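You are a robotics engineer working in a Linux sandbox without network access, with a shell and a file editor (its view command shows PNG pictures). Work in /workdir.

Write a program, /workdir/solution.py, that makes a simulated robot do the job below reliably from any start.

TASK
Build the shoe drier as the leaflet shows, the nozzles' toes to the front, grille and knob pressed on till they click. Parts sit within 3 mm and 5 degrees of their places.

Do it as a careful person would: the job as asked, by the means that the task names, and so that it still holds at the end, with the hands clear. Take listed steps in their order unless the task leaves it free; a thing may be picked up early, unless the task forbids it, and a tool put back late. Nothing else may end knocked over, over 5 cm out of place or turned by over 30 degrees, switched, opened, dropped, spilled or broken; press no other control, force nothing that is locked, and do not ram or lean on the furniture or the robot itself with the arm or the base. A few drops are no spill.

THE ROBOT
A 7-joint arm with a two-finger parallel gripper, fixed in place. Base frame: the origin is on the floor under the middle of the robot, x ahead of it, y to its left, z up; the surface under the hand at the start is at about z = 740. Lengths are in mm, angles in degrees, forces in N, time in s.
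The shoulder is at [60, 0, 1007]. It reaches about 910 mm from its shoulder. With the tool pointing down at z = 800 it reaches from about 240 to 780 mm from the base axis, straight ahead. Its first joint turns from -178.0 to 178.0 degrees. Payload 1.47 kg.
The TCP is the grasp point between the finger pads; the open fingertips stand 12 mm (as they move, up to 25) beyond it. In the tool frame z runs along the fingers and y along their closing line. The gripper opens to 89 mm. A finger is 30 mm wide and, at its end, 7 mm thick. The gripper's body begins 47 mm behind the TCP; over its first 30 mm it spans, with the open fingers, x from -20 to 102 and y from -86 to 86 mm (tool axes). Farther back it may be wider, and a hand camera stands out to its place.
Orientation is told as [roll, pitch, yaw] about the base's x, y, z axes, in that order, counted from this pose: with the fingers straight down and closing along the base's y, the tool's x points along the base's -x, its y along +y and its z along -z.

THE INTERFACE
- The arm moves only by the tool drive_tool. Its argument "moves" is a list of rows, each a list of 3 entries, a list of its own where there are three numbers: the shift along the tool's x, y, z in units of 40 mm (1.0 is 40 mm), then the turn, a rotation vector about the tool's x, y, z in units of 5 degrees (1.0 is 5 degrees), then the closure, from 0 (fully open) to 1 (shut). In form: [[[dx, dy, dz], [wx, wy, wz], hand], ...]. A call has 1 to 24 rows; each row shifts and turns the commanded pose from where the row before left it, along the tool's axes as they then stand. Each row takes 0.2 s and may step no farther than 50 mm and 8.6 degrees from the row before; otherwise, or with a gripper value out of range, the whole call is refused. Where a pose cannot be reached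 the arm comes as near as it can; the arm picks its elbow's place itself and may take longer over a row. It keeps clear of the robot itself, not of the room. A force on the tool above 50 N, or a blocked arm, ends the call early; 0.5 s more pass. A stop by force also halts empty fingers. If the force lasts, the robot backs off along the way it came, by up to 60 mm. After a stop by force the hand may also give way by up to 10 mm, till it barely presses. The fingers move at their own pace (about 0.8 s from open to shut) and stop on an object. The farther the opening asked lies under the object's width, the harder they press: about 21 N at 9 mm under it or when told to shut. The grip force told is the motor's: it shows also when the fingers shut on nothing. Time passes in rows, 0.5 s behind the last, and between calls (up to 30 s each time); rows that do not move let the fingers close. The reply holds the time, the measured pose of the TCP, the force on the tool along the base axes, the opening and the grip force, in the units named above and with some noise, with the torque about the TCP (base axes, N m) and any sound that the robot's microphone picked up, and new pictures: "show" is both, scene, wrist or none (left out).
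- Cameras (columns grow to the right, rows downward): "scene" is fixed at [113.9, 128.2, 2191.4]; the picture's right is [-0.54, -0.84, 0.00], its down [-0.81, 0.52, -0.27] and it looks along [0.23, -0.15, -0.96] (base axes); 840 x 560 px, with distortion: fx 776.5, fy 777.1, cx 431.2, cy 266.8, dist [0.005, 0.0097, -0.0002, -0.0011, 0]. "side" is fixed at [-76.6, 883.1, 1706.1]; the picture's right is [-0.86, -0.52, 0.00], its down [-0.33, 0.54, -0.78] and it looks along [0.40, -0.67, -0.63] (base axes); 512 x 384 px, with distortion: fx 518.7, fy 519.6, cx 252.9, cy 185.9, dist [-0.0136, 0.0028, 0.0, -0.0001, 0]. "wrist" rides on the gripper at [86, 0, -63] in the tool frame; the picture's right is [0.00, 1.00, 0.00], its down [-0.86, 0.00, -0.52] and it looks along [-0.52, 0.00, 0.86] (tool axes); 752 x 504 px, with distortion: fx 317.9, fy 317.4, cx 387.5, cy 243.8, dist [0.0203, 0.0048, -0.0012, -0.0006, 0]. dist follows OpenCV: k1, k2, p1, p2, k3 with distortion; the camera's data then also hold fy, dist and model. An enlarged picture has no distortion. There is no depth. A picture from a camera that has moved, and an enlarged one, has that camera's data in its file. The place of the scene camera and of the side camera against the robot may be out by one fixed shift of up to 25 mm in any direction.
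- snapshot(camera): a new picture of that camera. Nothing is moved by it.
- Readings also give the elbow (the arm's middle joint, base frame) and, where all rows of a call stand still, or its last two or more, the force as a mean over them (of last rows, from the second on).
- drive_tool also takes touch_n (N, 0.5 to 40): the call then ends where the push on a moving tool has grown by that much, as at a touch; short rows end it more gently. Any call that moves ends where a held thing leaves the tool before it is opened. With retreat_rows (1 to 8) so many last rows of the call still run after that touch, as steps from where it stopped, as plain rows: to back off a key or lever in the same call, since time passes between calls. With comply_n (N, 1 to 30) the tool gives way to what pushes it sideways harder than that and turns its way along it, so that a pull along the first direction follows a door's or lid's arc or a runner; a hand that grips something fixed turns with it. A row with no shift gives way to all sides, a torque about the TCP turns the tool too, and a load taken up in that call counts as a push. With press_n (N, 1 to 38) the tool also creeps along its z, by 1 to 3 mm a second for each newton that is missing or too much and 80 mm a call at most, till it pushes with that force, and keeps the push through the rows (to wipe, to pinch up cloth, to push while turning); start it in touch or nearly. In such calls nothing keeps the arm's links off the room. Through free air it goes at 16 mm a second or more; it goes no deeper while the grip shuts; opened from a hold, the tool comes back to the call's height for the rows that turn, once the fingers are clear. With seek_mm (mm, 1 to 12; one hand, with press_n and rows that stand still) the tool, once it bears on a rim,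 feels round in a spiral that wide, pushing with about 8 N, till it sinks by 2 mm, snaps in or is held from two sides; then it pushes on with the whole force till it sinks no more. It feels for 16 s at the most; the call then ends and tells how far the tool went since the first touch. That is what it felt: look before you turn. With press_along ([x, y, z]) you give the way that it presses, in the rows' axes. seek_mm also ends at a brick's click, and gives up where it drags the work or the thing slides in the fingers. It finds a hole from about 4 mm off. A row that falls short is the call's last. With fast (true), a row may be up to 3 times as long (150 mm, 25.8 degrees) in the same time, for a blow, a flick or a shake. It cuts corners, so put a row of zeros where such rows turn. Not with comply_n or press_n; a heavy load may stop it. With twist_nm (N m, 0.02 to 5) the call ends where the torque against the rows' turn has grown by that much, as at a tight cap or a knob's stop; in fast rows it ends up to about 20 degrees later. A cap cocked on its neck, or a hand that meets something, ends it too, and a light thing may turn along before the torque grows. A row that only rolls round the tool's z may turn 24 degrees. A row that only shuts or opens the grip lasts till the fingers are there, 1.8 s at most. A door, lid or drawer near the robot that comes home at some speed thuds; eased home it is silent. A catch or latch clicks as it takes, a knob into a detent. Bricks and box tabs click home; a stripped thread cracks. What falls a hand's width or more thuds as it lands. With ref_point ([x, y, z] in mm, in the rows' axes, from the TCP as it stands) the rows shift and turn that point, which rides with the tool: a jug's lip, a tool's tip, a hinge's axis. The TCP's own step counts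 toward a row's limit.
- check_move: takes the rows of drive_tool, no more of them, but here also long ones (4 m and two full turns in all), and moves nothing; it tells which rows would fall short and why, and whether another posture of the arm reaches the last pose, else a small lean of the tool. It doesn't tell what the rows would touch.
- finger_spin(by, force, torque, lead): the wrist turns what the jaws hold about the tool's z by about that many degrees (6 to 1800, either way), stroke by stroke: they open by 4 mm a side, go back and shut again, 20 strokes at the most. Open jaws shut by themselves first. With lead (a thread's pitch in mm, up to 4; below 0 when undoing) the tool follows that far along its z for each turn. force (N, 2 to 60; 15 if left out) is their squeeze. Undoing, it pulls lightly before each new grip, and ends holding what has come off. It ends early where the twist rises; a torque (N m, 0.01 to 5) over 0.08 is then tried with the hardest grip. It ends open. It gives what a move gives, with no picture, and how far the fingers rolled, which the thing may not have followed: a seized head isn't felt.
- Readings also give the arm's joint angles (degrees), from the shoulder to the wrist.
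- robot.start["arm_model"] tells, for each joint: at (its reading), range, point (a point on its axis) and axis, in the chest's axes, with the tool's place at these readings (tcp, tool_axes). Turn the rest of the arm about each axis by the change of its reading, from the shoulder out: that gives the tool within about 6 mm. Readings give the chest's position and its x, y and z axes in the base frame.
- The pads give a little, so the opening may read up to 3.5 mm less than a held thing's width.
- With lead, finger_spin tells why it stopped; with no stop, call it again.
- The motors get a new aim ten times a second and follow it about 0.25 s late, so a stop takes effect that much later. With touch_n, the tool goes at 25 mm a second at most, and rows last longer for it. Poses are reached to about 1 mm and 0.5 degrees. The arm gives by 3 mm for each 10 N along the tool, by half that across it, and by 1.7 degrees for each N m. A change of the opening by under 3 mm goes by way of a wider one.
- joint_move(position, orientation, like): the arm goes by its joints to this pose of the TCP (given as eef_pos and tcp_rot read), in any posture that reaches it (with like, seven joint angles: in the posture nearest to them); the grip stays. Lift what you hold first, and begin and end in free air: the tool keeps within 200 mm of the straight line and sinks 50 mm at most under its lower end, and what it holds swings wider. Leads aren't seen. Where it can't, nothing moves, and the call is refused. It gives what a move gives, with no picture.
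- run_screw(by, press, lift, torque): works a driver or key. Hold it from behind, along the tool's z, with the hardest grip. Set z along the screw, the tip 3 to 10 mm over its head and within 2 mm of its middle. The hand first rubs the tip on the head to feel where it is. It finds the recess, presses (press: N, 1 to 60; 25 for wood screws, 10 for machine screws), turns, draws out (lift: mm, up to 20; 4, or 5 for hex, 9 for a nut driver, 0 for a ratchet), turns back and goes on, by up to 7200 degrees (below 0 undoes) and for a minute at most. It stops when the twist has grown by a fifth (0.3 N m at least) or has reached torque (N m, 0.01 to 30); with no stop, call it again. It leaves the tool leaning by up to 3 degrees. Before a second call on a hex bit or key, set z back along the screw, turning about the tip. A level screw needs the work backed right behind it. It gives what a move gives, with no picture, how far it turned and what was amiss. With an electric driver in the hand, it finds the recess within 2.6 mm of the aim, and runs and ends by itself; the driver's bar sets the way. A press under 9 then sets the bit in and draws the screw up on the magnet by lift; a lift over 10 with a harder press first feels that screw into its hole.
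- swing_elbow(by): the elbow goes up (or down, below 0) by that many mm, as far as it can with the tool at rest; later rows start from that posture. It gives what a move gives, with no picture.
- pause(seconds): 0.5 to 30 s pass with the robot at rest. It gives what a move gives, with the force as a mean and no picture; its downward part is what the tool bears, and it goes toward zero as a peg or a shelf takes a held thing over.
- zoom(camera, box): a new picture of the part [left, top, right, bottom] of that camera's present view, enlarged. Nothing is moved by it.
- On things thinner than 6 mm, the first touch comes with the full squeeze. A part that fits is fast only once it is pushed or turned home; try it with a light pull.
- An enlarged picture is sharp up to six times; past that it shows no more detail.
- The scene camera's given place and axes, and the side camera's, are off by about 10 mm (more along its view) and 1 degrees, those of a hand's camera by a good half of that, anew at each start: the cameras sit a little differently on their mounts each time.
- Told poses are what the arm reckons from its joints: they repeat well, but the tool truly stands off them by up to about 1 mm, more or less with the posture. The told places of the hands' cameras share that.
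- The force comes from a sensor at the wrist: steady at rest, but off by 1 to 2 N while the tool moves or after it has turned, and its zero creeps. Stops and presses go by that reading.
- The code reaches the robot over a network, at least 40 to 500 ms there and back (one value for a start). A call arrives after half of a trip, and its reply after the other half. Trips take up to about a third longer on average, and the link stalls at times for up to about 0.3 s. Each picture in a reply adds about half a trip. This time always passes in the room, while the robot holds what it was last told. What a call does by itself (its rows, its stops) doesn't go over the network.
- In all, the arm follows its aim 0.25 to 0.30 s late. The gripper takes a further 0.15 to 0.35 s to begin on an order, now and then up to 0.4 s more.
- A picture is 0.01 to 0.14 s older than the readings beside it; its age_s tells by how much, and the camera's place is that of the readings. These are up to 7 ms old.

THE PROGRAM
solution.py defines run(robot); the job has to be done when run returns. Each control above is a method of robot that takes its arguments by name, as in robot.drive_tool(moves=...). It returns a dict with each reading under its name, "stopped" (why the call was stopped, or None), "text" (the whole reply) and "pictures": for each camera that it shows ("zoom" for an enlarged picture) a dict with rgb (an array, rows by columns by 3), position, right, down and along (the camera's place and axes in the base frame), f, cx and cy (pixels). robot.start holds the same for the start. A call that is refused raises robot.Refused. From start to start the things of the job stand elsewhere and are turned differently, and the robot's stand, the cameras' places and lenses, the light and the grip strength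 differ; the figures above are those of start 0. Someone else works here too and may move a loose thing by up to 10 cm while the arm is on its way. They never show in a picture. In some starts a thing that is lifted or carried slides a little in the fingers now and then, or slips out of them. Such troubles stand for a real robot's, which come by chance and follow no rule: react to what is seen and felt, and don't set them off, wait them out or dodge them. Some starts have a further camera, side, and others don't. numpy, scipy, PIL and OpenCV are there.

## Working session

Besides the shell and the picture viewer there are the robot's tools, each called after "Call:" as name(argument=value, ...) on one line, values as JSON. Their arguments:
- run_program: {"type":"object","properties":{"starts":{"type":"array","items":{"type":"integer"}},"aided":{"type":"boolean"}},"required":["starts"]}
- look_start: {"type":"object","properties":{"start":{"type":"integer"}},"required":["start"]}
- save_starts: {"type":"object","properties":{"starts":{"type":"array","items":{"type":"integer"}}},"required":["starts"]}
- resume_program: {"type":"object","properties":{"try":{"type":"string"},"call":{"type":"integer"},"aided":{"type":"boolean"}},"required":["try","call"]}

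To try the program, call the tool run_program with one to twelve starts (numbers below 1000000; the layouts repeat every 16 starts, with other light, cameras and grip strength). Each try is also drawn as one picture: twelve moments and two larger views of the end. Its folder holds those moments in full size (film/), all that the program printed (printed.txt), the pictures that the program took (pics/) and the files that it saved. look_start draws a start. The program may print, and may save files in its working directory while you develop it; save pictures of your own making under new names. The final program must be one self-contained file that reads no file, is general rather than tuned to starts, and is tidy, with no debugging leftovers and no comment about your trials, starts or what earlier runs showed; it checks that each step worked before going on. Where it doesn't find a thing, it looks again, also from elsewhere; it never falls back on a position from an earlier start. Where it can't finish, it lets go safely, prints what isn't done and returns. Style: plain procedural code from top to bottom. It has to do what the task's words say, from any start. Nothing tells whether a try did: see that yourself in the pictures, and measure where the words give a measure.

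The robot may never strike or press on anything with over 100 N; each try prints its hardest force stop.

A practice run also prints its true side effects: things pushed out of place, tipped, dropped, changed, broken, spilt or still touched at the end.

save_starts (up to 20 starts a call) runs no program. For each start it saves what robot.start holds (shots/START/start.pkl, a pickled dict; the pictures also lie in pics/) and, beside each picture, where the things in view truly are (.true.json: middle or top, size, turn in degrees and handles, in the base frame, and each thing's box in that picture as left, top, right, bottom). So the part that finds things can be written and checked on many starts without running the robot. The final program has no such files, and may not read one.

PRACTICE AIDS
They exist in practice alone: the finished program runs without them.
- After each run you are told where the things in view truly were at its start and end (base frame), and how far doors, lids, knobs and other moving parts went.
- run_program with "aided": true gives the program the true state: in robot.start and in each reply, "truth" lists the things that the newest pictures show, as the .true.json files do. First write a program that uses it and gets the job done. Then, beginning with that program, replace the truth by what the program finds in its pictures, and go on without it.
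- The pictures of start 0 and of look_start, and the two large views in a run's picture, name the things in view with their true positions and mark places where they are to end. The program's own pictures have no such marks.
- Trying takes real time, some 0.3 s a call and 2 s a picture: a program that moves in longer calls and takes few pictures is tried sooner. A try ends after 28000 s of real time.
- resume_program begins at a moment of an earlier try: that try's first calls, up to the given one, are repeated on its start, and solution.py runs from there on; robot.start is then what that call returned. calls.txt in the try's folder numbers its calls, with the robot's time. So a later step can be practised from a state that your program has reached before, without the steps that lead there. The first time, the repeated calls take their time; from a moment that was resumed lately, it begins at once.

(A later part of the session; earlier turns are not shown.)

```bash
cd /workdir; cat src/c_arm* src/d_sight*
```

```text
# ---------------------------------------------------------------- the arm

WRIST_REACH = 640


def arm_at(cell, joints):
    """The joints' points and axes and the tool's pose, for each row of joint angles."""
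    model, count = cell["arm"], len(joints)
    frame = np.tile(cell["chest"], (count, 1, 1))
    points, axes = np.zeros((2, count, 7, 3))
    for i in range(7):
        point, axis = np.array(model["point"][i]), unit(np.array(model["axis"][i]))
        points[:, i] = frame[:, :3, :3] @ point + frame[:, :3, 3]
        axes[:, i] = frame[:, :3, :3] @ axis
        step = np.tile(np.eye(4), (count, 1, 1))
        step[:, :3, :3] = Rotation.from_rotvec(
            np.outer(joints[:, i] - model["at"][i], axis), degrees=True).as_matrix()
        step[:, :3, 3] = point - step[:, :3, :3] @ point
        frame = frame @ step
    tool = shift(*model["tcp"])
    tool[:3, :3] = Rotation.from_matrix(np.transpose(model["tool_axes"])).as_matrix()
    return points, axes, frame @ tool


def postures(cell, poses, reach=WRIST_REACH):
    """Elbow-up joint angles for each pose, and whether they reach it with some room to spare."""
    poses = np.array(poses)
    shoulder = apply(cell["chest"], cell["arm"]["point"][0])
    low, high = np.transpose(cell["arm"]["range"])
    along, across = poses[:, :3, 2], poses[:, :3, 0]
    level = across + (along - UP) * across[:, 2:] / np.maximum(1 - along[:, 2:], 0.1)
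    joints = np.tile([0, 10, 0, 100, 0, 70, 0.0], (len(poses), 1))
    joints[:, 0] = heading(poses[:, :3, 3] - 200 * along - shoulder)
    joints[:, 6] = wrapped(joints[:, 0] - heading(level))
    for _ in range(18):
        points, axes, tool = arm_at(cell, joints)
        twist = np.radians(spin_of(poses[:, :3, :3] @ tool[:, :3, :3].transpose(0, 2, 1)))
        miss = np.hstack([poses[:, :3, 3] - tool[:, :3, 3], 200 * twist])
        rates = np.concatenate([np.cross(axes, tool[:, None, :3, 3] - points), 200 * axes], -1)
        step = (rates @ np.linalg.solve(rates.transpose(0, 2, 1) @ rates + 100 * np.eye(6),
                                        miss[..., None]))[..., 0]
        joints += np.degrees(step) / np.maximum(np.abs(step).max(1, keepdims=True) / 0.3, 1)
    wrist = points[:, 5] - shoulder
    reached = ((norm(miss, axis=1) < 1) & (joints > low + 3).all(1) & (joints < high - 3).all(1)
               & (np.abs(joints[:, 2::2]) < (70, 100, 160)).all(1) & (joints[:, 1] > -50) & (np.abs(joints[:, 5]) > 10)
               & (norm(wrist, axis=1) < reach) & (norm(wrist[:, :2], axis=1) > 140))
    return joints, reached


def arm_balls(cell, joints):
    """Centres of balls, 50 mm in radius, that cover the forearm and the wrist."""
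    points, axes, tool = arm_at(cell, np.atleast_2d(joints))
    balls = [tool[:, :3, 3] - back * tool[:, :3, 2] for back in (180, 220, 250)]
    balls += [points[:, 5] - back * axes[:, 4] + side * axes[:, 5]
              for back in (0, 60, 120) for side in (-45, 0, 45)]
    balls += [points[:, 5] - back * axes[:, 4] for back in (180, 240, 300)]
    return np.stack(balls, 1)


def obstacles(cell, but=()):
    solids = (placed(cell["base"], BENCH + placed(cell["leaflet"], LEAFLET))
              + placed(cell["base"], SHAPES["base"]))
    for part in cell["parts"]:
        if not any(part is other for other in (*but, cell["held"])):
            solids += placed(part["pose"], SHAPES[part["kind"]])
    return solids


def swept(poses, points):
    poses = np.array(poses)
    return points @ poses[:, :3, :3].transpose(0, 2, 1) + poses[:, None, :3, 3]


def note(cell, reply):
    cell["reply"] = reply
    cell["tool"] = shift(*(reply["eef_pos"] + cell["bias"])) @ turn("xyz", reply["tcp_rot"]) @ POINTING_DOWN
    # A catch snaps or clicks as it takes, and pops as it comes undone.
    for sound in re.findall("snap|click|pop", str(reply.get("heard"))):
        cell["clicked"] = sound != "pop"
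    return reply


def between(a, b, share):
    pose = a @ spin(share * spin_of(inv(a) @ b))
    return moved_to(pose, a[:3, 3] + share * (b[:3, 3] - a[:3, 3]))


def drive(cell, poses, step=40, **options):
    """Move through the poses. True if the tool got to the last of them."""
    track = [cell["tool"]]
    for pose in poses:
        start = track[-1]
        change = inv(start) @ pose
        count = int(max(norm(change[:3, 3]) / step, norm(spin_of(change)) / 8)) + 1
        track += [between(start, pose, (i + 1) / count) for i in range(count)]
    # A short last row brings the tool in gently and exactly.
    last = norm(track[-1][:3, 3] - track[-2][:3, 3])
    if last > 6:
        track.insert(-1, between(track[-2], track[-1], 1 - 2.5 / last))
    closure = 1 - cell["width"] / FULL_WIDTH
    changes = [inv(a) @ b for a, b in zip(track, track[1:])]
    rows = [[(c[:3, 3] / 40).tolist(), (spin_of(c) / 5).tolist(), closure] for c in changes]
    for first in range(0, len(rows), 24):
        if note(cell, cell["robot"].drive_tool(moves=rows[first:first + 24], **options))["stopped"]:
            return False
        if not close(cell["tool"], track[min(first + 24, len(rows))], 6, 4):
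            return False
    return True


def stand(cell, rows=1, **options):
    row = [[0, 0, 0], [0, 0, 0], 1 - cell["width"] / FULL_WIDTH]
    return note(cell, cell["robot"].drive_tool(moves=[row] * rows, **options))


def set_width(cell, width):
    cell["width"] = float(np.clip(width, 0, FULL_WIDTH))
    return stand(cell)["width"]


def raised(cell, pose, height):
    """The pose lifted to a height, and drawn in as far as the arm needs to reach it."""
    pose = shift(0, 0, max(height - pose[2, 3], 0)) @ pose
    outward = unit(pose[:3, 3] * (1, 1, 0)) * np.sign(norm(pose[:2, 3]) - 480)
    options = [shift(*(-back * outward)) @ pose for back in range(0, 200, 20)]
    joints, reached = postures(cell, options)
    return options[reached.argmax()], joints[reached.argmax()]


def route(cell, goal):
    """The lowest way to the goal that passes well over everything: its first pose and its postures; or None."""
    outline = skin(finger_solids(cell["width"]) + body_solids(), 14)
    if cell["held"]:
        outline = np.vstack([outline, apply(cell["grip"], skin(SHAPES[cell["held"]["kind"]], 10))])
    solids, start = obstacles(cell), cell["tool"]
    room = distance(solids, swept([start, goal], outline), 30).min(1)
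    for level in range(105, 420, 25):
        ends = []
        for pose in (start, goal):
            hang = pose[2, 3] - apply(pose, outline)[:, 2].min()
            ends.append(raised(cell, pose, cell["base"][2, 3] + level + hang))
        (up, first), (over, last) = ends
        joints = np.linspace(first, last, 25)
        arc = arm_at(cell, joints)[2]
        legs = [[between(a, b, share) for share in np.linspace(0, 1, 9)]
                for a, b in ((start, up), (goal, over))]
        if (all(distance(solids, swept(leg, outline), 30).min() > min(gap - 2, 6)
                for leg, gap in zip(legs, room))
                and distance(solids, swept(arc, outline), 30).min() > 18
                and distance(solids, arm_balls(cell, joints), 80).min() > 60):
            return up, first, last
    return None


def swing_arm(cell, joints):
    """Go to a posture by the joints; if the robot declines that, by rows along the same path."""
    arc = arm_at(cell, np.linspace(cell["reply"]["joint angles"], joints, 12))[2]
    angles = Rotation.from_matrix((arc[-1] @ POINTING_DOWN)[:3, :3]).as_euler("xyz", degrees=True)
    try:
        return not note(cell, cell["robot"].joint_move(
            position=arc[-1, :3, 3].tolist(), orientation=angles.tolist(), like=joints.tolist()))["stopped"]
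    except cell["robot"].Refused as refusal:
        trace("STOPPED refused", refusal)
        return drive(cell, arc[1:])


def travel(cell, goal):
    """Go up, over and down to the goal. True if the tool got there."""
    way = route(cell, goal)
    if way is None:
        trace("NO ROUTE")
        return False
    up, first, last = way
    # Short stages keep the arm on the path that was checked.
    stages = np.linspace(first, last, int(np.abs(last - first)[:6].max() / 55) + 2)[1:]
    if not (drive(cell, [up]) and all(swing_arm(cell, joints) for joints in stages)):
        return False
    return drive(cell, [goal]) or not cell["reply"]["stopped"] and drive(cell, [goal], step=10)


# ---------------------------------------------------------------- pictures

BINS = 12

# Ranges of hue, saturation and brightness.
COLOURS = {
    "knob": ((-15, 10), (0.35, 1), (0.08, 2)),
    "cartridge": ((100, 170), (0.22, 1), (0.04, 2)),
    "riser": ((34, 55), (0.55, 1), (0.08, 2)),
    "collar": ((208, 235), (0.3, 1), (0.08, 2)),
    "filter": ((5, 27), (0.1, 1), (0.25, 2)),
    "air tube": ((0, 360), (0, 0.22), (0.05, 0.62)),
    "grille": ((0, 360), (0, 0.3), (0, 0.3)),
    "nozzle": ((0, 360), (0, 0.3), (0, 0.3)),
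    "leaflet": ((0, 360), (0, 0.18), (0.4, 2)),
}


def project(view, points):
    """Pixels of points; those behind the camera fall far outside the picture."""
    q = local(view, points)
    return view["centre"] + view["f"] * q[..., :2] / np.maximum(q[..., 2:], 1)


def in_picture(view, pixels, border=3):
    return ((pixels >= border) & (pixels < np.array(view["image"].shape[1::-1]) - 1 - border)).all(-1)


def pixel_index(view, pixels):
    rows, columns = view["image"].shape[:2]
    return (np.clip(pixels[..., 1] + 0.5, 0, rows - 1).astype(int),
            np.clip(pixels[..., 0] + 0.5, 0, columns - 1).astype(int))


def take_view(cell, point=None, radius=None):
    """A picture from the hand: all that it sees, or enlarged round a point."""
    lens = cell["robot"].start["pictures"]["wrist"]
    size = np.array(lens["rgb"].shape[1::-1])
    middle, half = size / 2, size / 2
    if point is not None:
        q = apply(inv(cell["tool"] @ CAMERA), point)
        half = size * np.clip(lens["f"] * radius / max(q[2], 1) / size[1], 0.1, 0.5)
        middle = np.clip([lens["cx"], lens["cy"]] + lens["f"] * q[:2] / max(q[2], 1), half, size - half)
    box = np.round([*(middle - half), *(middle + half)]).astype(int).tolist()
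    picture = cell["robot"].zoom(camera="wrist", box=box)["pictures"]["zoom"]
    view = as_view(cell, picture, cell["reply"]["width"])
    # The tool's readings are kept in step with the places told for its camera.
    tool = view["told"] @ inv(CAMERA)
    cell["bias"] += 0.2 * (tool - cell["tool"])[:3, 3]
    cell["tool"] = tool
    return view


def colour_masks(image):
    hsv, masks = cv2.cvtColor(image / 255, cv2.COLOR_RGB2HSV), {}
    for kind, ranges in COLOURS.items():
        low, high = np.float32(ranges).T
        above = hsv - low
        above[..., 0] %= 360
        masks[kind] = cv2.inRange(above, np.zeros(3), np.float64(high - low)) > 0
    return masks


def as_view(cell, picture, width):
    told = shift(*picture["position"])
    told[:3, :3] = Rotation.from_matrix(
        np.transpose([picture["right"], picture["down"], picture["along"]])).as_matrix()
    image = cv2.GaussianBlur(np.float32(picture["rgb"] / cell["white"]), (0, 0), 0.8)
    slopes = np.array([cv2.Sobel(image, -1, *order) / 8 for order in ((1, 0), (0, 1))])
    slopes = np.take_along_axis(slopes, norm(slopes, axis=0).argmax(-1)[None, ..., None], -1)[..., 0]
    # The least slope that counts as an edge grows with the grain and the brightness.
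    faint = 2.5 * np.percentile(norm(slopes, axis=0), 35) + 0.008 * image.max(-1) + 0.15
    across, down = np.clip(100 * slopes / faint, -20000, 20000).astype(np.int16)
    edge = cv2.Canny(across, down, 100, 180, L2gradient=True) > 0
    facing = np.arctan2(slopes[1], slopes[0]) / np.pi * BINS
    # For each direction, the distance to the nearest edge that faces it, in quarter pixels.
    gaps = []
    for i in range(BINS):
        alike = edge & (np.abs((facing - i + BINS / 2) % BINS - BINS / 2) < 1.3)
        gaps.append(np.minimum(4 * cv2.distanceTransform(np.uint8(~alike), cv2.DIST_L2, 3), 255))
    pose = told @ cell["mount"]
    return {"told": told, "pose": pose, "f": picture["f"],
            "centre": np.array([picture["cx"], picture["cy"]]) - 0.5,
            "image": image, "faint": faint, "gaps": np.uint8(gaps), "colours": colour_masks(image),
            "fingers": placed(told @ inv(CAMERA), finger_solids(width)) + placed(pose, HOOD)}


def viewpoint(cell, target, eye):
    """A tool pose that puts the camera at or near the eye, looking at the target; or None."""
    easy = 430 * unit(target * (1, 1, 0)) + (0, 0, max(eye[2], cell["base"][2, 3] + 380))
    outline = skin(finger_solids(FULL_WIDTH) + body_solids(), 20)
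    solids = obstacles(cell)
    for share in np.linspace(0, 1, 6):
        at = eye + share * (easy - eye)
        poses = [shift(*at) @ swing(-UP, target - at) @ turn("z", roll) @ POINTING_DOWN @ inv(CAMERA)
                 for roll in range(0, 360, 15)]
        joints, reached = postures(cell, poses)
        reached &= distance(solids, swept(poses, outline), 50).min(1) > 40
        reached &= distance(solids, arm_balls(cell, joints), 100).min(1) > 80
        effort = norm(spin_of(inv(cell["tool"]) @ poses), axis=1) + 0.6 * np.abs(joints[:, 6])
        if reached.any():
            return poses[np.where(reached, effort, np.inf).argmin()]
    return None


def look(cell, target, eye, radius=None):
    """Go and look at the target. Gives a list: the view, if the camera got there."""
    pose = viewpoint(cell, target, eye)
    if pose is None or not travel(cell, pose):
        return []
    return [take_view(cell, target if radius else None, radius)]


# ---------------------------------------------------------------- fitting shapes to pictures

SKINS = {kind: np.vstack([skin(solids, 9), (0, 0, 0)]) for kind, solids in SHAPES.items()}
HEIGHTS = {kind: points[:, 2].max() for kind, points in SKINS.items()}


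def middle_of(kind, pose):
    return apply(pose, (0, 0, HEIGHTS[kind] / 2))


def nudged(pose, pivot, change):
    """The pose after a shift and a turn (six numbers) in the pivot's frame."""
    return pivot @ shift(*change[:3]) @ spin(change[3:]) @ inv(pivot) @ pose


def pixel_rates(view, points, pivot):
    """How the points' pixels move with each of the six numbers of a nudge."""
    axes = pivot[:3, :3].T[:, None]
    moves = np.concatenate([np.broadcast_to(axes, (3, len(points), 3)),
                            np.radians(np.cross(axes, points - pivot[:3, 3]))])
    return (project(view, points + 0.01 * moves) - project(view, points)) / 0.01


def visible_edges(kind, pose, view, others=()):
    """Points on the edges that the view should show, with their pixels and normals."""
    solids, eye = placed(pose, SHAPES[kind]), view["pose"][:3, 3]
    # Fine marks run together from afar or at a glancing angle.
    face = pose @ (HEAD if kind == "nozzle" else shift(0, 0, HEIGHTS[kind]))
    blurred = (kind in ("filter", "cartridge") and pixels_per_mm(view, pose[:3, 3]) < 1.4
               or kind != "base" and angle_between(eye - face[:3, 3], face[:3, 2]) > 70)
    edges = [apply(pose, np.concatenate(MARKS[kind]))] if kind in MARKS and not blurred else []
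    for body in solids if kind != "base" else []:
        # Edges hardly show where two solids of a part meet, nor where a neck is seen against its plug.
        own, rest = edges_of(body, eye), [other for other in solids if other is not body]
        clear = distance(rest, own[:, 0], 4) > 2.6
        if body is solids[0] and rest:
            clear &= ~hidden(placed(pose, PLUG), own[:, 0], 2 * own[:, 0] - eye) | (local(body, own[:, 0])[:, 2] > 0)
        edges.append(own[clear])
    edges = np.concatenate(edges)
    pixels = project(view, edges)
    keep = in_picture(view, pixels[:, 0]) & ~hidden([*solids, *others], edges[:, 0], eye)
    normals = unit(pixels[keep, 1] - pixels[keep, 0]) @ [[0, 1], [-1, 0]]
    return edges[keep, 0], pixels[keep, 0], normals


def in_the_way(kind, pose, view, others):
    """The fingers and other solids that come near the line of sight to a part."""
    sight = np.linspace(middle_of(kind, pose), view["pose"][:3, 3], 30)
    size = norm(np.ptp(SKINS[kind], axis=0)) / 2 + 10
    return [body for body in view["fingers"] + list(others) if distance([body], sight, size).min() < size]


def edge_gaps(view, pixels, normals):
    """Distance in pixels to the nearest edge that runs the same way."""
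    facing = np.round(heading(normals) / 180 * BINS).astype(int) % BINS
    return view["gaps"][(facing, *pixel_index(view, pixels))] / np.float32(4)


def edge_offsets(view, pixels, normals, reach):
    """How far along each normal the likeliest edge lies, and how clear it is (0: there is none)."""
    steps = np.arange(-np.ceil(reach) - 1, np.ceil(reach) + 1.1, 0.5)
    profile = 0
    for aside in (-1.2, 0, 1.2):
        at = pixels + aside * normals @ [[0, 1], [-1, 0]]
        at = np.float32(at[:, None] + steps[:, None] * normals[:, None])
        profile += cv2.remap(view["image"], at, None, cv2.INTER_CUBIC, borderMode=cv2.BORDER_REPLICATE) / 3
    slope = np.abs(profile[:, 2:] - profile[:, :-2]).max(-1) / view["faint"][pixel_index(view, pixels)][:, None]
    before, peak, after, steps = slope[:, :-2], slope[:, 1:-1], slope[:, 2:], steps[2:-2]
    clear = ((peak >= before) & (peak > after) & (peak > 1)) * peak / (peak + 5)
    best = np.arange(len(pixels)), (clear * np.exp(-(steps / reach) ** 2)).argmax(1)
    fine = 0.25 * (before - after)[best] / np.minimum((before - 2 * peak + after)[best], -1e-6)
    return np.where(clear[best] > 0, steps[best[1]] + fine, 0), clear[best]


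def pixels_per_mm(view, point):
    return view["f"] / max(local(view, point)[2], 1)


def search(kind, pose, views, spread, axes=np.eye(4), others=()):
    """The pose, within about `spread` along and about the axes, whose edges lie best on the pictures'."""
    spread, draws = np.array(spread, float), np.random.default_rng(0)
    blockers = [in_the_way(kind, pose, view, others) for view in views]
    for scale in (1, 0.7, 0.45, 0.3, 0.18, 0.1):
        pivot = moved_to(axes, middle_of(kind, pose))
        changes = draws.normal(size=(400, 6)) * spread * scale * draws.uniform(0.2, 1, (400, 1))
        changes[0] = 0
        scores = np.zeros(len(changes))
        for view, solids in zip(views, blockers):
            points, pixels, normals = visible_edges(kind, pose, view, solids)
            gaps = edge_gaps(view, pixels + np.tensordot(changes, pixel_rates(view, points, pivot), 1), normals)
            slack = max(0.4 * spread[:3].max() * scale * pixels_per_mm(view, pivot[:3, 3]), 1)
            scores += (1 / (1 + (gaps / slack) ** 2)).sum(1)
        pose = nudged(pose, pivot, changes[scores.argmax()])
    return pose


def refine(kind, pose, views, spread, axes=np.eye(4), others=(), reaches=(3, 2, 1.5)):
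    """Settle the pose on the nearest edges, to a fraction of a pixel."""
    blockers = [in_the_way(kind, pose, view, others) for view in views]
    stiffness, total = 1 / np.maximum(spread, 1e-4) ** 2, np.zeros(6)
    for reach in reaches:
        pivot = moved_to(axes, middle_of(kind, pose))
        rows = [np.zeros((0, 8))]
        for view, solids in zip(views, blockers):
            points, pixels, normals = visible_edges(kind, pose, view, solids)
            if len(points):
                rates = (pixel_rates(view, points, pivot) * normals).sum(-1).T
                rows.append(np.column_stack([rates, *edge_offsets(view, pixels, normals, reach)]))
        rows = np.concatenate(rows)
        rates, offsets, change = rows[:, :6], rows[:, 6], np.zeros(6)
        for _ in range(6):
            weighed = rates.T * rows[:, 7] / (1 + (3 * (offsets - rates @ change) / reach) ** 2) ** 1.5
            change = np.linalg.solve(weighed @ rates + np.diag(stiffness), weighed @ offsets - stiffness * total)
        pose, total = nudged(pose, pivot, change), total + change
    return pose


def edge_match(kind, pose, views, others=()):
    """The share of the expected edge points that the views do show, and how many were expected."""
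    hits = [np.zeros(0)]
    for view in views:
        _, pixels, normals = visible_edges(kind, pose, view, in_the_way(kind, pose, view, others))
        slack = max(1.2, 0.7 * pixels_per_mm(view, middle_of(kind, pose)))
        hits.append(edge_gaps(view, pixels, normals) <= slack)
    hits = np.concatenate(hits)
    return hits.sum() / max(len(hits), 1), len(hits)


# ---------------------------------------------------------------- the base and the camera's mount

SPIGOT_TOPS = 821


def spot_base(view, level):
    """The base's pose from its six dark openings, with the spigots' tops near that level; or None."""
    xs = np.arange(-600, 600, 3)
    plane = grid(xs + view["pose"][0, 3], xs + view["pose"][1, 3], [level])[:, :, 0]
    flat = cv2.remap(view["image"].min(-1), np.float32(project(view, plane)), None, cv2.INTER_LINEAR)
    ring = np.abs(norm(grid(range(-7, 8), range(-7, 8)), axis=-1) - 6.5) < 0.5
    around, inside = cv2.erode(flat, np.uint8(ring)), cv2.blur(flat, (3, 3))
    holes = cv2.blur(cv2.dilate(np.maximum(around - inside, 0) / (around + 30), np.ones((4, 4))), (3, 3))
    best = 0, None
    for yaw in range(0, 360, 2):
        offsets = np.round(apply(turn("z", yaw), [(*at, 0) for at in SPIGOTS + SOCKETS])[:, :2] / 3)
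        score = sum(np.roll(holes, -offset.astype(int), (0, 1)) for offset in offsets)
        if score.max() > best[0]:
            best = score.max(), shift(*plane.reshape(-1, 3)[score.argmax()] - 71 * UP) @ turn("z", yaw)
    return base_in(view, best[1], (5, 5, 12, 0, 0, 2)) if best[0] > 0.8 else None


def base_in(view, pose, spread):
    for scale in (1, 0.3):
        pose = search("base", pose, [view], np.multiply(spread, scale))
    pose = refine("base", pose, [view], (5, 5, 5, 1, 1, 2), reaches=(4, 3, 2, 1.5))
    share, count = edge_match("base", pose, [view])
    return pose if share > 0.7 and count > 110 else None


def find_base(cell):
    """Look down from over the bench, in one direction after another, till the base shows."""
    facing = heading(cell["tool"][:3, 3])
    for aside in (0, -35, 35, -70, 70):
        angle = float(wrapped(facing + aside))
        pose = turn("z", angle) @ shift(450, 0, 1130) @ turn("z", 180) @ POINTING_DOWN @ turn("y", 25)
        swing_arm(cell, postures(cell, [pose])[0][0])
        base = spot_base(take_view(cell), SPIGOT_TOPS)
        if base is not None:
            cell["base"] = shift(*base[:3, 3]) @ turn("z", heading(base[:3, 0]))
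            return True
    return False


def calibrate(cell):
    """Find the camera's true mount, the colour of the light and the base's exact pose together."""
    target, sightings = apply(cell["base"], (0, 0, 60)), []
    facing = heading(target) + 180
    for yaw, tilt, away in ((0, 31, 330), (60, 5, 300), (120, -5, 310), (0, -5, 270), (-60, 25, 350), (-120, -5, 310)):
        camera = turn("z", facing + yaw) @ POINTING_DOWN @ turn("y", tilt) @ CAMERA
        pose = moved_to(camera, target - away * camera[:3, 2]) @ inv(CAMERA)
        if travel(cell, raised(cell, pose, 0)[0]):
            view = take_view(cell, target, 150)
            seen = spot_base(view, cell["base"][2, 3] + 71)
            if seen is not None:
                sightings.append((view, seen))
    if len(sightings) < 4:
        return False
    marks = np.concatenate(MARKS["base"])[::6, 0]

    def unpack(values):
        return shift(*values[:3]) @ spin(values[3:6]), cell["base"] @ shift(*values[6:9]) @ turn("z", values[9])

    def misses(values):
        mount, base = unpack(values)
        return np.ravel([project(dict(view, pose=view["told"] @ mount), apply(base, marks))
                         - project(view, apply(seen, marks)) for view, seen in sightings])

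    result = least_squares(misses, np.zeros(10), loss="soft_l1", f_scale=0.5)
    if np.median(np.abs(result.fun)) > 0.8:
        return False
    cell["mount"], cell["base"] = unpack(result.x)
    lid = grid(np.linspace(-8, 8, 3), np.linspace(-120, 120, 25), [45]).reshape(-1, 3)
    shades = np.concatenate([view["image"][pixel_index(view, project(view, apply(seen, lid)))]
                             for view, seen in sightings]) * cell["white"]
    shades = shades[shades.max(1) <= max(235, np.percentile(shades.max(1), 15))]
    cell["white"] = np.median(shades / shades.mean(1, keepdims=True), axis=0)
    return True


def bench_views(cell, aside, height):
    """Views of the whole bench, each taken that far aside from what it shows."""
    stops = [(-150, y) for y in (-420, -210, 0, 210, 420)] + [(50, y) for y in (380, 210, 0, -210, -420)]
    return [view for x, y in stops
            for view in look(cell, *apply(cell["base"], [(0.7 * x, y, 0), (x, y + aside, height)]))]


def views_round(cell, point, spread, height, radius=None):
    return [view for angle in (180, 70, -70)
            for view in look(cell, point, point + apply(turn("z", heading(point) + angle), (spread, 0, height)), radius)]


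def new_cell(robot):
    chest = shift(*robot.start["chest position"])
    chest[:3, :3] = Rotation.from_matrix(np.transpose(robot.start["chest axes"])).as_matrix()
    cell = {"robot": robot, "arm": robot.start["arm_model"], "chest": chest, "width": FULL_WIDTH,
            "bias": np.zeros(3), "mount": np.eye(4), "white": np.ones(3),
            "leaflet": shift(150, 0, -10) @ turn("y", -58), "parts": [], "held": None, "failed": [], "clicked": False}
    note(cell, robot.start)
    return cell
```

```bash
cd /workdir; cat src/e_find*
```

```text
# ---------------------------------------------------------------- finding the loose parts

KIT = {"knob": 1, "cartridge": 2, "riser": 2, "collar": 4, "filter": 1, "air tube": 4, "grille": 1, "nozzle": 4}

# The least turn about its z after which a part looks the same; the others are round.
PERIODS = {"filter": 180, "grille": 180, "nozzle": 360}
TWO_ENDED = ("collar", "air tube")


def ranked(pairs):
    """Pairs of a score and a pose, the best first."""
    return sorted(pairs, key=lambda pair: -pair[0])


def coloured(kind, view, pixels):
    return view["colours"][kind][pixel_index(view, pixels)]


def colour_match(kind, pose, views, others=()):
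    points, hits = apply(pose, SKINS[kind]), [np.zeros(0)]
    for view in views:
        pixels = project(view, points)
        keep = in_picture(view, pixels) & ~hidden(in_the_way(kind, pose, view, others), points, view["pose"][:3, 3])
        hits.append(coloured(kind, view, pixels[keep]))
    hits = np.concatenate(hits)
    return hits.sum() / max(len(hits), 1)


def likeness(kind, pose, views, others=()):
    """How well the views bear out a part at this pose, from 0 to 1."""
    share, count = edge_match(kind, pose, views, others)
    # Colour is no guide in a single view, nor for the grille, which shows what is under it.
    if len(views) > 1 and kind != "grille":
        share *= min(colour_match(kind, pose, views, others) / 0.55, 1)
    return share * min(count / 30, 1)


def tilts_of(kind, stance):
    """Turns that bring a part into a stance: standing, lying, or leaning on something at any angle."""
    if stance == "standing":
        return [np.eye(4)]
    if stance == "leaning":
        return [turn("zx", (side, slope)) for slope in range(25, 90 if kind in TWO_ENDED else 180, 25)
                for side in np.arange(0, PERIODS.get(kind, 1), 28 / np.sin(np.radians(slope)))]
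    if kind == "nozzle":
        # It rests on either side, rolled a little by the weight of its toe, or on its ribs.
        return [swing(np.array(up), UP) for up in ((0.18, -1, -0.04), (0.18, 1, -0.04), (0.4, 0, -0.92))]
    return ([turn("x", 90)] + [turn("y", 90)] * (kind in PERIODS)
            + [turn("x", 180)] * (kind not in (*TWO_ENDED, "cartridge")))


def attitudes(kind, stance, step):
    """Poses of a part in a stance, with its middle over the origin and its lowest point level with it."""
    poses = []
    for tilt in tilts_of(kind, stance):
        pose = tilt @ shift(0, 0, -HEIGHTS[kind] / 2)
        pose = shift(0, 0, -apply(pose, SKINS[kind])[:, 2].min()) @ pose
        period = PERIODS.get(kind, 1) if abs(tilt[2, 2]) > 0.99 else 360
        if kind in TWO_ENDED and stance == "lying":
            period = 180
        poses += [turn("z", yaw) @ pose for yaw in range(0, period, step)]
    return poses


def on_ground(cell, spots):
    """The points of the table, the mat or the base's lid at these places on the bench."""
    points = apply(cell["base"], np.insert(spots, 2, -10, axis=-1))
    for frame, body in ((cell["base"], MAT), (cell["base"], SHAPES["base"][0])):
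        body, = placed(frame, [body])
        over = (np.abs(local(body, points)) < body["half"])[..., :2].all(-1)
        points[over, 2] = body["pose"][2, 3] + body["half"][2]
    return points


def best_views(views, point, others, count):
    """The nearest views in which the space round the point is in sight."""
    probes = point + np.array([[0, 0, 20], [25, 0, 20], [-25, 0, 20], [0, 25, 20], [0, -25, 20], [0, 0, 70]])
    costs = []
    for view in views:
        eye = view["pose"][:3, 3]
        seen = in_picture(view, project(view, probes)) & ~hidden(view["fingers"] + others, probes, eye)
        costs.append(norm(eye - point) + 600 * (1 - seen.mean()) if seen.mean() > 0.4 else np.inf)
    return [views[i] for i in np.argsort(costs)[:count] if np.isfinite(costs[i])]


def tiles_in(cell, views):
    """The bench in squares: for each, points on the ground and the views that show it best."""
    tiles, square = [], grid(*[np.arange(-22, 23, 4)] * 2).reshape(-1, 2)
    for spot in grid(range(-235, 250, 48), range(-552, 553, 48)).reshape(-1, 2):
        points = on_ground(cell, spot + square)
        seen = best_views(views, points.mean(0), placed(cell["base"], SHAPES["base"][:1]), 3)
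        if len(seen) > 1:
            tiles.append((points, seen))
    return tiles


def guesses(kind, poses, tiles, count):
    """The likeliest few of the poses, each at its best place, for every tile that shows the part's colour."""
    found = []
    for points, views in tiles:
        middle, scored = points.mean(0), []
        for pose in poses:
            sample = apply(pose, SKINS[kind][::len(SKINS[kind]) // 16])
            tint = np.mean([coloured(kind, view, project(view, points[:, None] + sample)) for view in views], (0, 2))
            if tint.max() < 0.2:
                break
            places, scores = points[tint > 0.4], []
            if len(places):
                for view in views:
                    edges, _, normals = visible_edges(kind, shift(*middle) @ pose, view)
                    gaps = edge_gaps(view, project(view, places[:, None] - middle + edges), normals)
                    scores.append(1 / (1 + (gaps / (2.5 * pixels_per_mm(view, middle))) ** 2))
                scores = np.hstack(scores + [np.zeros((len(places), 5))]).mean(1)
                scores *= np.minimum(tint[tint > 0.4] + 0.3, 1)
                scored.append((scores.max(), shift(*places[scores.argmax()]) @ pose))
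        found += ranked(scored)[:count]
    return [pose for score, pose in ranked(found) if score > 0.4]


def fitted(kind, pose, views, others, reach=3):
    """The best fit near a resting pose, with its likeness: level, or leaning if that is clearly better."""
    best = -1, pose
    for lean in (0, 14, 10, 5):
        spread = reach, reach, 0.3 * lean, lean, lean, 8
        fit = refine(kind, search(kind, best[1], views, spread, others=others), views, spread, others=others)
        score = likeness(kind, fit, views, others) - 0.06 * (lean > 0) - 0.06 * (fit[2, 2] < -0.5)
        if score > best[0]:
            best = score, fit
        if best[0] > 0.8:
            break
    return best


def overlaps(cell, kind, pose):
    """Whether a part at this pose would share its room with something known."""
    filled = [dict(body, bore=0) for part in cell["parts"] for body in placed(part["pose"], SHAPES[part["kind"]])]
    points = apply(pose, SKINS[kind])
    behind = placed(cell["base"] @ cell["leaflet"], [block((0, 305), (-205, 205), (-200, 0))])
    return ((distance(filled, points, 5) < 1) | (distance(obstacles(cell) + behind, points, 5) < -4)).mean() > 0.12


def missing(cell, kind):
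    return KIT[kind] - sum(part["kind"] == kind for part in cell["parts"])


def empty_seats(cell):
    return sorted(set(range(len(SEATS))) - {part["place"] for part in cell["parts"]})


def seat_pose(cell, place):
    return cell["base"] @ SEATS[place]["pose"]


def find_in_seat(cell, views):
    """Add a part that was lost from sight at the next seat, if it is in there after all."""
    for place in empty_seats(cell)[:1]:
        kind, goal = SEATS[place]["kind"], seat_pose(cell, place)
        near, others = best_views(views, middle_of(kind, goal), [], 4), obstacles(cell)
        if missing(cell, kind) and len(near) > 1:
            score, pose = ranked(fitted(kind, goal @ turn("z", yaw), near, others, 2)
                                 for yaw in range(0, PERIODS.get(kind, 1), 20))[0]
            trace("in seat", kind, score)
            if score > 0.55 and pose[2, 3] > goal[2, 3] - 3:
                cell["parts"].append({"kind": kind, "pose": pose, "place": None})


def stray_tiles(cell, kind, views):
    """The few places that show the part's colour where no known part accounts for it, as tiles with depth."""
    points = on_ground(cell, grid(range(-260, 270, 6), range(-580, 581, 6)).reshape(-1, 2))
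    points = np.concatenate([points + height * UP for height in (12, 26, 40)])
    points = points[distance(obstacles(cell), points, 6) > 5]
    seen, tinted = np.zeros((2, len(points)))
    for view in views:
        known = np.zeros(view["image"].shape[:2], np.uint8)
        outlines = [apply(part["pose"], SKINS[part["kind"]]) for part in cell["parts"]]
        for outline in outlines + [skin([body], 30) for body in view["fingers"]]:
            if local(view, outline)[:, 2].min() > 5:
                cv2.fillConvexPoly(known, cv2.convexHull(np.int32(project(view, outline))), 1)
        pixels = project(view, points)
        free = in_picture(view, pixels) & (cv2.dilate(known, np.ones((5, 5)))[pixel_index(view, pixels)] == 0)
        free &= ~hidden(placed(cell["base"], SHAPES["base"][:1]), points, view["pose"][:3, 3])
        seen += free
        tinted += free & coloured(kind, view, pixels)
    points, tiles = points[(tinted > 1) & (tinted > 0.7 * seen)], []
    while len(points) > 5 and len(tiles) < 4:
        blob = points[max(KDTree(points).query_ball_point(points, 35), key=len)].mean(0)
        points = points[norm(points - blob, axis=1) > 45]
        square = on_ground(cell, apply(inv(cell["base"]), blob)[:2] + grid(*[range(-20, 21, 5)] * 2).reshape(-1, 2))
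        tiles.append((np.concatenate([square + height * UP for height in (0, 8, 16, 24)]),
                      best_views(views, square.mean(0), obstacles(cell), 3)))
        trace("stray", kind, blob, len(points), len(tiles[-1][1]))
    return [tile for tile in tiles if len(tile[1]) > 1]


def find_parts(cell, views):
    """Add the parts that are not known yet, as far as the views show them."""
    tiles, fits = tiles_in(cell, views), {kind: [] for kind in KIT}
    for stance, enough in (("standing", 0.68), ("lying", 0.6), ("leaning", 0.5)):
        for kind in KIT:
            if not missing(cell, kind):
                continue
            others, tried = obstacles(cell), []
            if stance == "leaning":
                starts = guesses(kind, attitudes(kind, stance, 24), stray_tiles(cell, kind, views), 4)
            else:
                starts = guesses(kind, attitudes(kind, stance, 15), tiles, 1)
            for pose in starts:
                middle = middle_of(kind, pose)
                if stance == "leaning" or (len(tried) < missing(cell, kind) + 4 and not overlaps(cell, kind, pose)
                                           and all(norm(middle - other) > 12 for other in tried)):
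                    tried.append(middle)
                    fits[kind].append(fitted(kind, pose, best_views(views, middle, [], 4), others))
            for score, pose in ranked(fits[kind]):
                trace("fit", kind, stance, round(score, 2), overlaps(cell, kind, pose), middle_of(kind, pose), pose[2, :3])
                if score > enough and missing(cell, kind) and not overlaps(cell, kind, pose):
                    cell["parts"].append({"kind": kind, "pose": pose, "place": None})


def find_leaflet(cell, views):
    """Fit the leaflet behind the mat: pale just inside its outline and not just outside."""
    inside = [(8, y, 0) for y in range(-200, 201, 40)] + [(x, y, 0) for x in range(10, 100, 20) for y in (-205, 205)]
    outside = np.array(inside) + [(-12, 0, 0) if x == 8 else (0, 10 * np.sign(y), 0) for x, y, _ in inside]
    poses = np.array([shift(x, y, -10) @ lean for lean in [turn("yz", (-58, yaw)) for yaw in range(-8, 9)]
                      for x in range(135, 190, 4) for y in range(-160, 161, 4)])
    points, scores = swept(cell["base"] @ poses, np.vstack([inside, outside])), 0
    for view in views:
        pixels = project(view, points)
        scores += (coloured("leaflet", view, pixels) & in_picture(view, pixels)) @ np.repeat([1, -1], len(inside))
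    cell["leaflet"] = poses[scores.argmax()]
```

```bash
cd /workdir; cat src/f_plan*
```

```text
# ---------------------------------------------------------------- choosing grasps

MARGIN = 12     # the fingers open this much wider than the part
LIFT = 60       # length of the straight way to and from a grasp
CELL, EXTENT = 2, np.array([[-420, -760], [520, 760]])

# How high over a part's foot the fingers' lowest corner may be, the better one first.
FINGER_HEIGHTS = {"filter": (7.5, 4), "grille": (6, 10), "cartridge": (19, 26), "knob": (3.5, 2.5),
                  "collar": (3, 5.5), "air tube": (55, 40), "riser": (36, 22), "nozzle": (20, 25)}

# A fallen part can be held from end to end; a nozzle also across its neck, from heel to toe or by the toe alone.
# For each such hold: its frame, its width, the step between its yaws and its flaw.
SIDE_HOLDS = {kind: [(turn("z", side) @ shift(0, 0, HEIGHTS[kind] / 2) @ turn("y", 90), round(HEIGHTS[kind]), 180, 4)
                     for side in range(0, 360 if kind in PERIODS else 1, 90)] for kind in KIT}
SIDE_HOLDS["nozzle"] = ([(shift(0, 0, 11) @ turn("x", 180), 36, 30, 1), (HEAD @ shift(0, 0, -2), 75, 180, 3)]
                        + [(frame @ turn("zx", (90, side)), width, 180, 4) for side in (-90, 90)
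                           for frame, width in ((shift(-6, 0, 31.5), 63), (HEAD @ shift(22, 0, 0), 25))])


def pinch(width, pitch, beyond):
    """A tool pose with the origin between the pads, whose corners go no more than `beyond` past it along x."""
    short = max(12 * np.sin(np.radians(abs(pitch))) + 15.5 * np.cos(np.radians(pitch)) - beyond, 0)
    return (POINTING_DOWN @ shift(-np.sign(pitch) * short, 0, 0) @ turn("y", pitch)
            @ shift(0, 0, 12 - fingertip(width)))


def upright_holds(kind, pitch):
    """The ways to hold a part from its top or its foot: tool pose, width, family and flaw of each."""
    period, sizes, holds = PERIODS.get(kind, 15), np.ptp(skin(SHAPES[kind], 1), axis=0).round(), []
    yaws = range(0, 360, period // 2 if kind in PERIODS else period)
    for yaw, rank, over in itertools.product(yaws, (0, 1), (False, True)):
        width, depth = sizes[:2] if yaw % 180 else sizes[1::-1]
        height = (FINGER_HEIGHTS[kind][rank] + 12 * np.cos(np.radians(pitch))
                  + 15.5 * np.sin(np.radians(abs(pitch))))
        frame = shift(0, 0, HEIGHTS[kind] - height if over else height) @ turn("zx", (yaw, 180 * over))
        family = yaw % period, pitch, rank, over and kind not in TWO_ENDED
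        if kind != "nozzle":
            # With a steep pitch the fingers stay short of the part's far side, on which it may be lying.
            beyond = min(depth / 2 - 2.7, 10 if sizes[2] > 40 else 30) if abs(pitch) > 30 else 30
            holds.append((frame @ pinch(width, pitch, beyond), width, family, rank + (width > depth)))
        elif not over:
            # The pads bear on both neck and head, best with the camera at the heel, where it sees the plug.
            holds.append((shift(-9, 0, 0) @ frame @ pinch(36, pitch, 30), 36, family, rank + 2 * (yaw != 0)))
    return holds


def fallen_holds(kind, pitch):
    """Further ways to hold a part that has fallen over, as far as they keep the fingers out of it."""
    holds = [(frame @ turn("z", yaw) @ pinch(width, pitch, 8.5), width, (yaw, pitch, 2 + rank, False), flaw)
             for rank, (frame, width, step, flaw) in enumerate(SIDE_HOLDS[kind]) for yaw in range(90, 450, step)]
    points = skin(SHAPES[kind], 4)
    return [hold for hold in holds if distance(placed(hold[0], finger_solids(hold[1])), points, 1).min() > -2.5]


def grasps_of(kind):
    """Tool poses in a part's frame. Those of one family hold the part alike."""
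    pitches = [0] + [side * pitch for pitch in (12, 24, 35, 45, 55, 70, 90) for side in (-1, 1)]
    holds = [hold for pitch in pitches for hold in upright_holds(kind, pitch) + fallen_holds(kind, pitch)]
    poses, widths, families, flaws = map(np.array, zip(*holds))
    return {"poses": poses, "widths": widths, "flaws": flaws + np.abs(families[:, 1]) / 45,
            "families": np.unique(families, axis=0, return_inverse=True)[1].ravel()}


GRASPS = {kind: grasps_of(kind) for kind in KIT}


def squared(kind, pose):
    """The pose of a round part, turned about its axis till its y is level."""
    if kind in PERIODS:
        return pose
    return pose @ turn("z", heading(pose[2, :3] + 0.03 * pose[0, :3]))


def backed(tools, length):
    """Tool poses drawn back upward, along the pads."""
    tools = np.array(tools)
    tools[..., :3, 3] += length * unit(UP - tools[..., 2:3, 1] * tools[..., :3, 1])
    return tools


def skyline(cell, but):
    """Maps of the height of all that is on the bench, widened by 4, 6, 10 and 16 mm."""
    floor = grid(*[range(low, high, CELL) for low, high in EXTENT.T], [-20])[:, :, 0]
    heights = np.full(floor.shape[:2], -10, np.float32)
    for body in placed(inv(cell["base"]), obstacles(cell, but)):
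        middle, extent = body["pose"][:2, 3] - EXTENT[0], np.abs(body["pose"][:2, :3]) @ body["half"]
        window = tuple(slice(max(int(low / CELL), 0), max(int(high / CELL) + 2, 0))
                       for low, high in zip(middle - extent, middle + extent))
        first, last = crossing(body, floor[window], floor[window] + 1000 * UP)
        heights[window] = np.maximum(heights[window], np.where(last > first, 1000 * last - 20, -10))
    return [cv2.dilate(heights, cv2.getStructuringElement(cv2.MORPH_ELLIPSE, (size, size)))
            for size in (5, 7, 11, 17)]


def headroom(cell, maps, points):
    """How high the points are over each of the maps."""
    points = apply(inv(cell["base"]), points)
    cells = np.clip((points[..., :2] - EXTENT[0]) / CELL + 0.5, 0, np.array(maps[0].shape) - 1).astype(int)
    return np.array([points[..., 2] - heights[cells[..., 0], cells[..., 1]] for heights in maps])


def efforts(cell, maps, tools, widths):
    """What each tool pose costs in lean, twist and closeness to things; infinite where it won't do."""
    lean = np.degrees(np.arccos(np.clip(-tools[:, 2, 2], -1, 1)))
    cost = np.full(len(tools), np.inf)
    for width in set(widths):
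        index = np.flatnonzero((widths == width) & (lean < 60) & (np.abs(tools[:, 2, 1]) < 0.5))
        if not len(index):
            continue
        joints, free = postures(cell, tools[index])
        free &= postures(cell, backed(tools[index], LIFT))[1]
        free &= distance(obstacles(cell), arm_balls(cell, joints), 70).min(1) > 60
        shut, wide = finger_solids(width), finger_solids(min(width + MARGIN, FULL_WIDTH))
        tips, rest = skin(shut[::5] + wide[::5], 5), skin(wide[1:5] + wide[6:] + body_solids(), 9)
        closeness = np.zeros(len(index))
        for points, clearance, least in ((tips, 1.2, 0), (rest, 5, 1)):
            points = np.hstack([swept(backed(tools[index], back), points) for back in (0, LIFT / 2)])
            hits = headroom(cell, maps[least:], points).min(-1) < clearance
            free &= ~hits[0]
            closeness += hits.sum(0)
        strain = (joints[:, 6] / 110) ** 2 + (joints[:, 4] / 60) ** 2 + (lean[index] / 35) ** 2
        cost[index] = np.where(free, strain + 0.7 * closeness, np.inf)
    return cost


def grasp_efforts(cell, maps, kind, pose):
    grasps = GRASPS[kind]
    return efforts(cell, maps, squared(kind, pose) @ grasps["poses"], grasps["widths"]) + grasps["flaws"] / 2


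def transfer(kind, here, there):
    """For each grasp, the cost of taking a part with it at one pose and leaving it at another."""
    families = GRASPS[kind]["families"]
    least = np.full(families.max() + 1, np.inf)
    np.minimum.at(least, families, there)
    return here + least[families]


def free_spots(cell, part):
    """A few roomy places on the mat, within easy reach."""
    points = apply(cell["base"], grid(range(-160, 61, 10), range(-360, 361, 10), [10]).reshape(-1, 3))
    room = distance([body for body in obstacles(cell, [part]) if body["pose"][2, 3] > cell["base"][2, 3]], points, 110)
    merit, spots = np.where(room > 45, room - 0.15 * np.abs(norm(points[:, :2], axis=1) - 560), -np.inf), []
    while len(spots) < 3 and np.isfinite(merit.max()):
        spots.append(points[merit.argmax()] - 10 * UP)
        merit[norm(points - spots[-1], axis=1) < 120] = -np.inf
    return spots


def way_stations(cell, part, stance):
    """Poses in which the part can be set down for a while."""
    kind, others = part["kind"], obstacles(cell, [part])
    poses = [shift(*spot) @ turn("z", heading(spot)) @ pose
             for spot in free_spots(cell, part) for pose in attitudes(kind, stance, 45)]
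    return [pose for pose in poses if distance(others, apply(pose, SKINS[kind]) + 12 * UP, 15).min() > 10]


def misgivings(cell, tools):
    """An extra cost for grasps like those that have failed."""
    return sum(2 * close(tool, tools, 25, 35) for tool in cell["failed"])


def plan(cell, part, goal, stops):
    """The first move of the best way to the goal by so many stops at most: a grasp, and where to stop, if at all."""
    kind, maps = part["kind"], skyline(cell, [part])
    grasps = GRASPS[kind]
    here = grasp_efforts(cell, maps, kind, part["pose"]) + misgivings(cell, squared(kind, part["pose"]) @ grasps["poses"])
    poses = [goal]
    if stops and np.isfinite(here.min()):
        poses += way_stations(cell, part, "standing") + (way_stations(cell, part, "lying") if stops > 1 else [])
    there = [grasp_efforts(cell, maps, kind, pose) for pose in poses]
    to_go = [0] + [np.inf] * (len(poses) - 1)
    for _ in range(stops):
        onward = np.min([cost + rest for cost, rest in zip(there, to_go)], axis=0)
        to_go = [0] + [transfer(kind, cost, onward).min() + 3 for cost in there[1:]]
    costs = np.array([transfer(kind, here, cost) + rest for cost, rest in zip(there, to_go)])
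    stop, best = np.unravel_index(costs.argmin(), costs.shape)
    return {"cost": costs.min(), "part": part, "grasp": grasps["poses"][best], "width": grasps["widths"][best],
            "stations": [poses[stop]] if stop else []}


def pinches(cell, maps, frame, points):
    """A few ways to pinch the points with the tool turned like the frame: tool pose, width and flaw of each."""
    points, sides = apply(inv(frame), points), np.full((2, 64, 64), -99, np.float32)
    for side, sign in zip(sides, (1, -1)):
        np.maximum.at(side, tuple(np.int32(points[:, ::2].T / 2 + 32.5)), np.float32(sign * points[:, 1]))
    # For each place of the fingertips: where the two pads would touch, and the most that lies right between them.
    x, z = np.mgrid[-64:64:2, -64:64:2]
    left, right, thickness = [np.maximum.accumulate(cv2.dilate(side, np.ones((15, 1))), axis=1)
                              for side in (*sides, sides.sum(0))]
    slant = np.maximum(*[cv2.morphologyEx(side, cv2.MORPH_GRADIENT, np.ones((3, 3))) for side in (left, right)])
    skew = left + right - thickness
    firm = (thickness > 12) & (thickness < 86) & (slant < 2) & (skew < 1) & (z < points[:, 2].min() + 45)
    tips, widths = np.stack([x, (left - right) / 2, z], -1)[firm], (left + right)[firm].astype(float).round()
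    flaws = (slant + skew + (np.abs(x) + np.abs(z - 10)) / 30)[firm]
    outer = np.outer(np.minimum(widths + MARGIN, FULL_WIDTH) / 2, (0, 1, 0))
    corners = np.array([tips + side * outer + (edge, side * out, -back) for edge in (-15, 0, 15) for side in (-1, 1)
                        for out, back in ((-MARGIN / 2, 0), (7, 0), (12, 17), (19, 38), (34, 50))])
    order = np.argsort(flaws)
    order = order[headroom(cell, maps[:1], apply(frame, corners))[0].min(0)[order] > 1.2]
    return [(frame @ shift(*tips[i] - fingertip(widths[i]) * UP), widths[i], flaws[i])
            for i in order[::len(order) // 3 + 1]]


def extraction(cell, part):
    """A move that takes a part by any pinch that fits, and leaves it where there is more room."""
    kind, maps, holds = part["kind"], skyline(cell, [part]), []
    pose = squared(kind, part["pose"])
    points, facing = apply(pose, skin(SHAPES[kind], 1.2)), heading(pose[:3, 0 if abs(pose[2, 2]) > 0.9 else 2])
    for yaw, roll, pitch in itertools.product(range(0, 360, 10), range(-24, 25, 12), range(-40, 41, 20)):
        frame = turn("z", facing + yaw) @ POINTING_DOWN @ turn("XY", (roll, pitch))
        holds += pinches(cell, maps, moved_to(frame, middle_of(kind, pose)), points)
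    if not holds:
        return {"cost": np.inf}
    tools, widths, flaws = map(np.array, zip(*holds))
    costs = efforts(cell, maps, tools, widths) + flaws + misgivings(cell, tools)
    return {"cost": costs.min(), "part": part, "grasp": inv(pose) @ tools[costs.argmin()], "width": widths[costs.argmin()],
            "stations": way_stations(cell, part, "standing") + way_stations(cell, part, "lying")}


def best_plan(cell, parts, goal):
    """The next move that brings one of the parts toward the goal, or makes room for that; or None."""
    for stops in (0, 1, 3):
        plans = [way for way in (plan(cell, part, goal, stops) for part in parts) if np.isfinite(way["cost"])]
        if plans:
            # A tube that lies needs the arm low, so it goes before the drier has grown.
            return min(plans, key=lambda way: (way["part"]["kind"] != "air tube" or way["part"]["pose"][2, 2] > 0.5,
                                               way["cost"]))
    near = [(-norm(other["pose"][:3, 3] - part["pose"][:3, 3]), other)
            for part in parts for other in cell["parts"] if other["place"] is None]
    ways = (extraction(cell, other) for nearness, other in ranked(near) if nearness > -140)
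    return next((way for way in ways if np.isfinite(way["cost"])), None)
```

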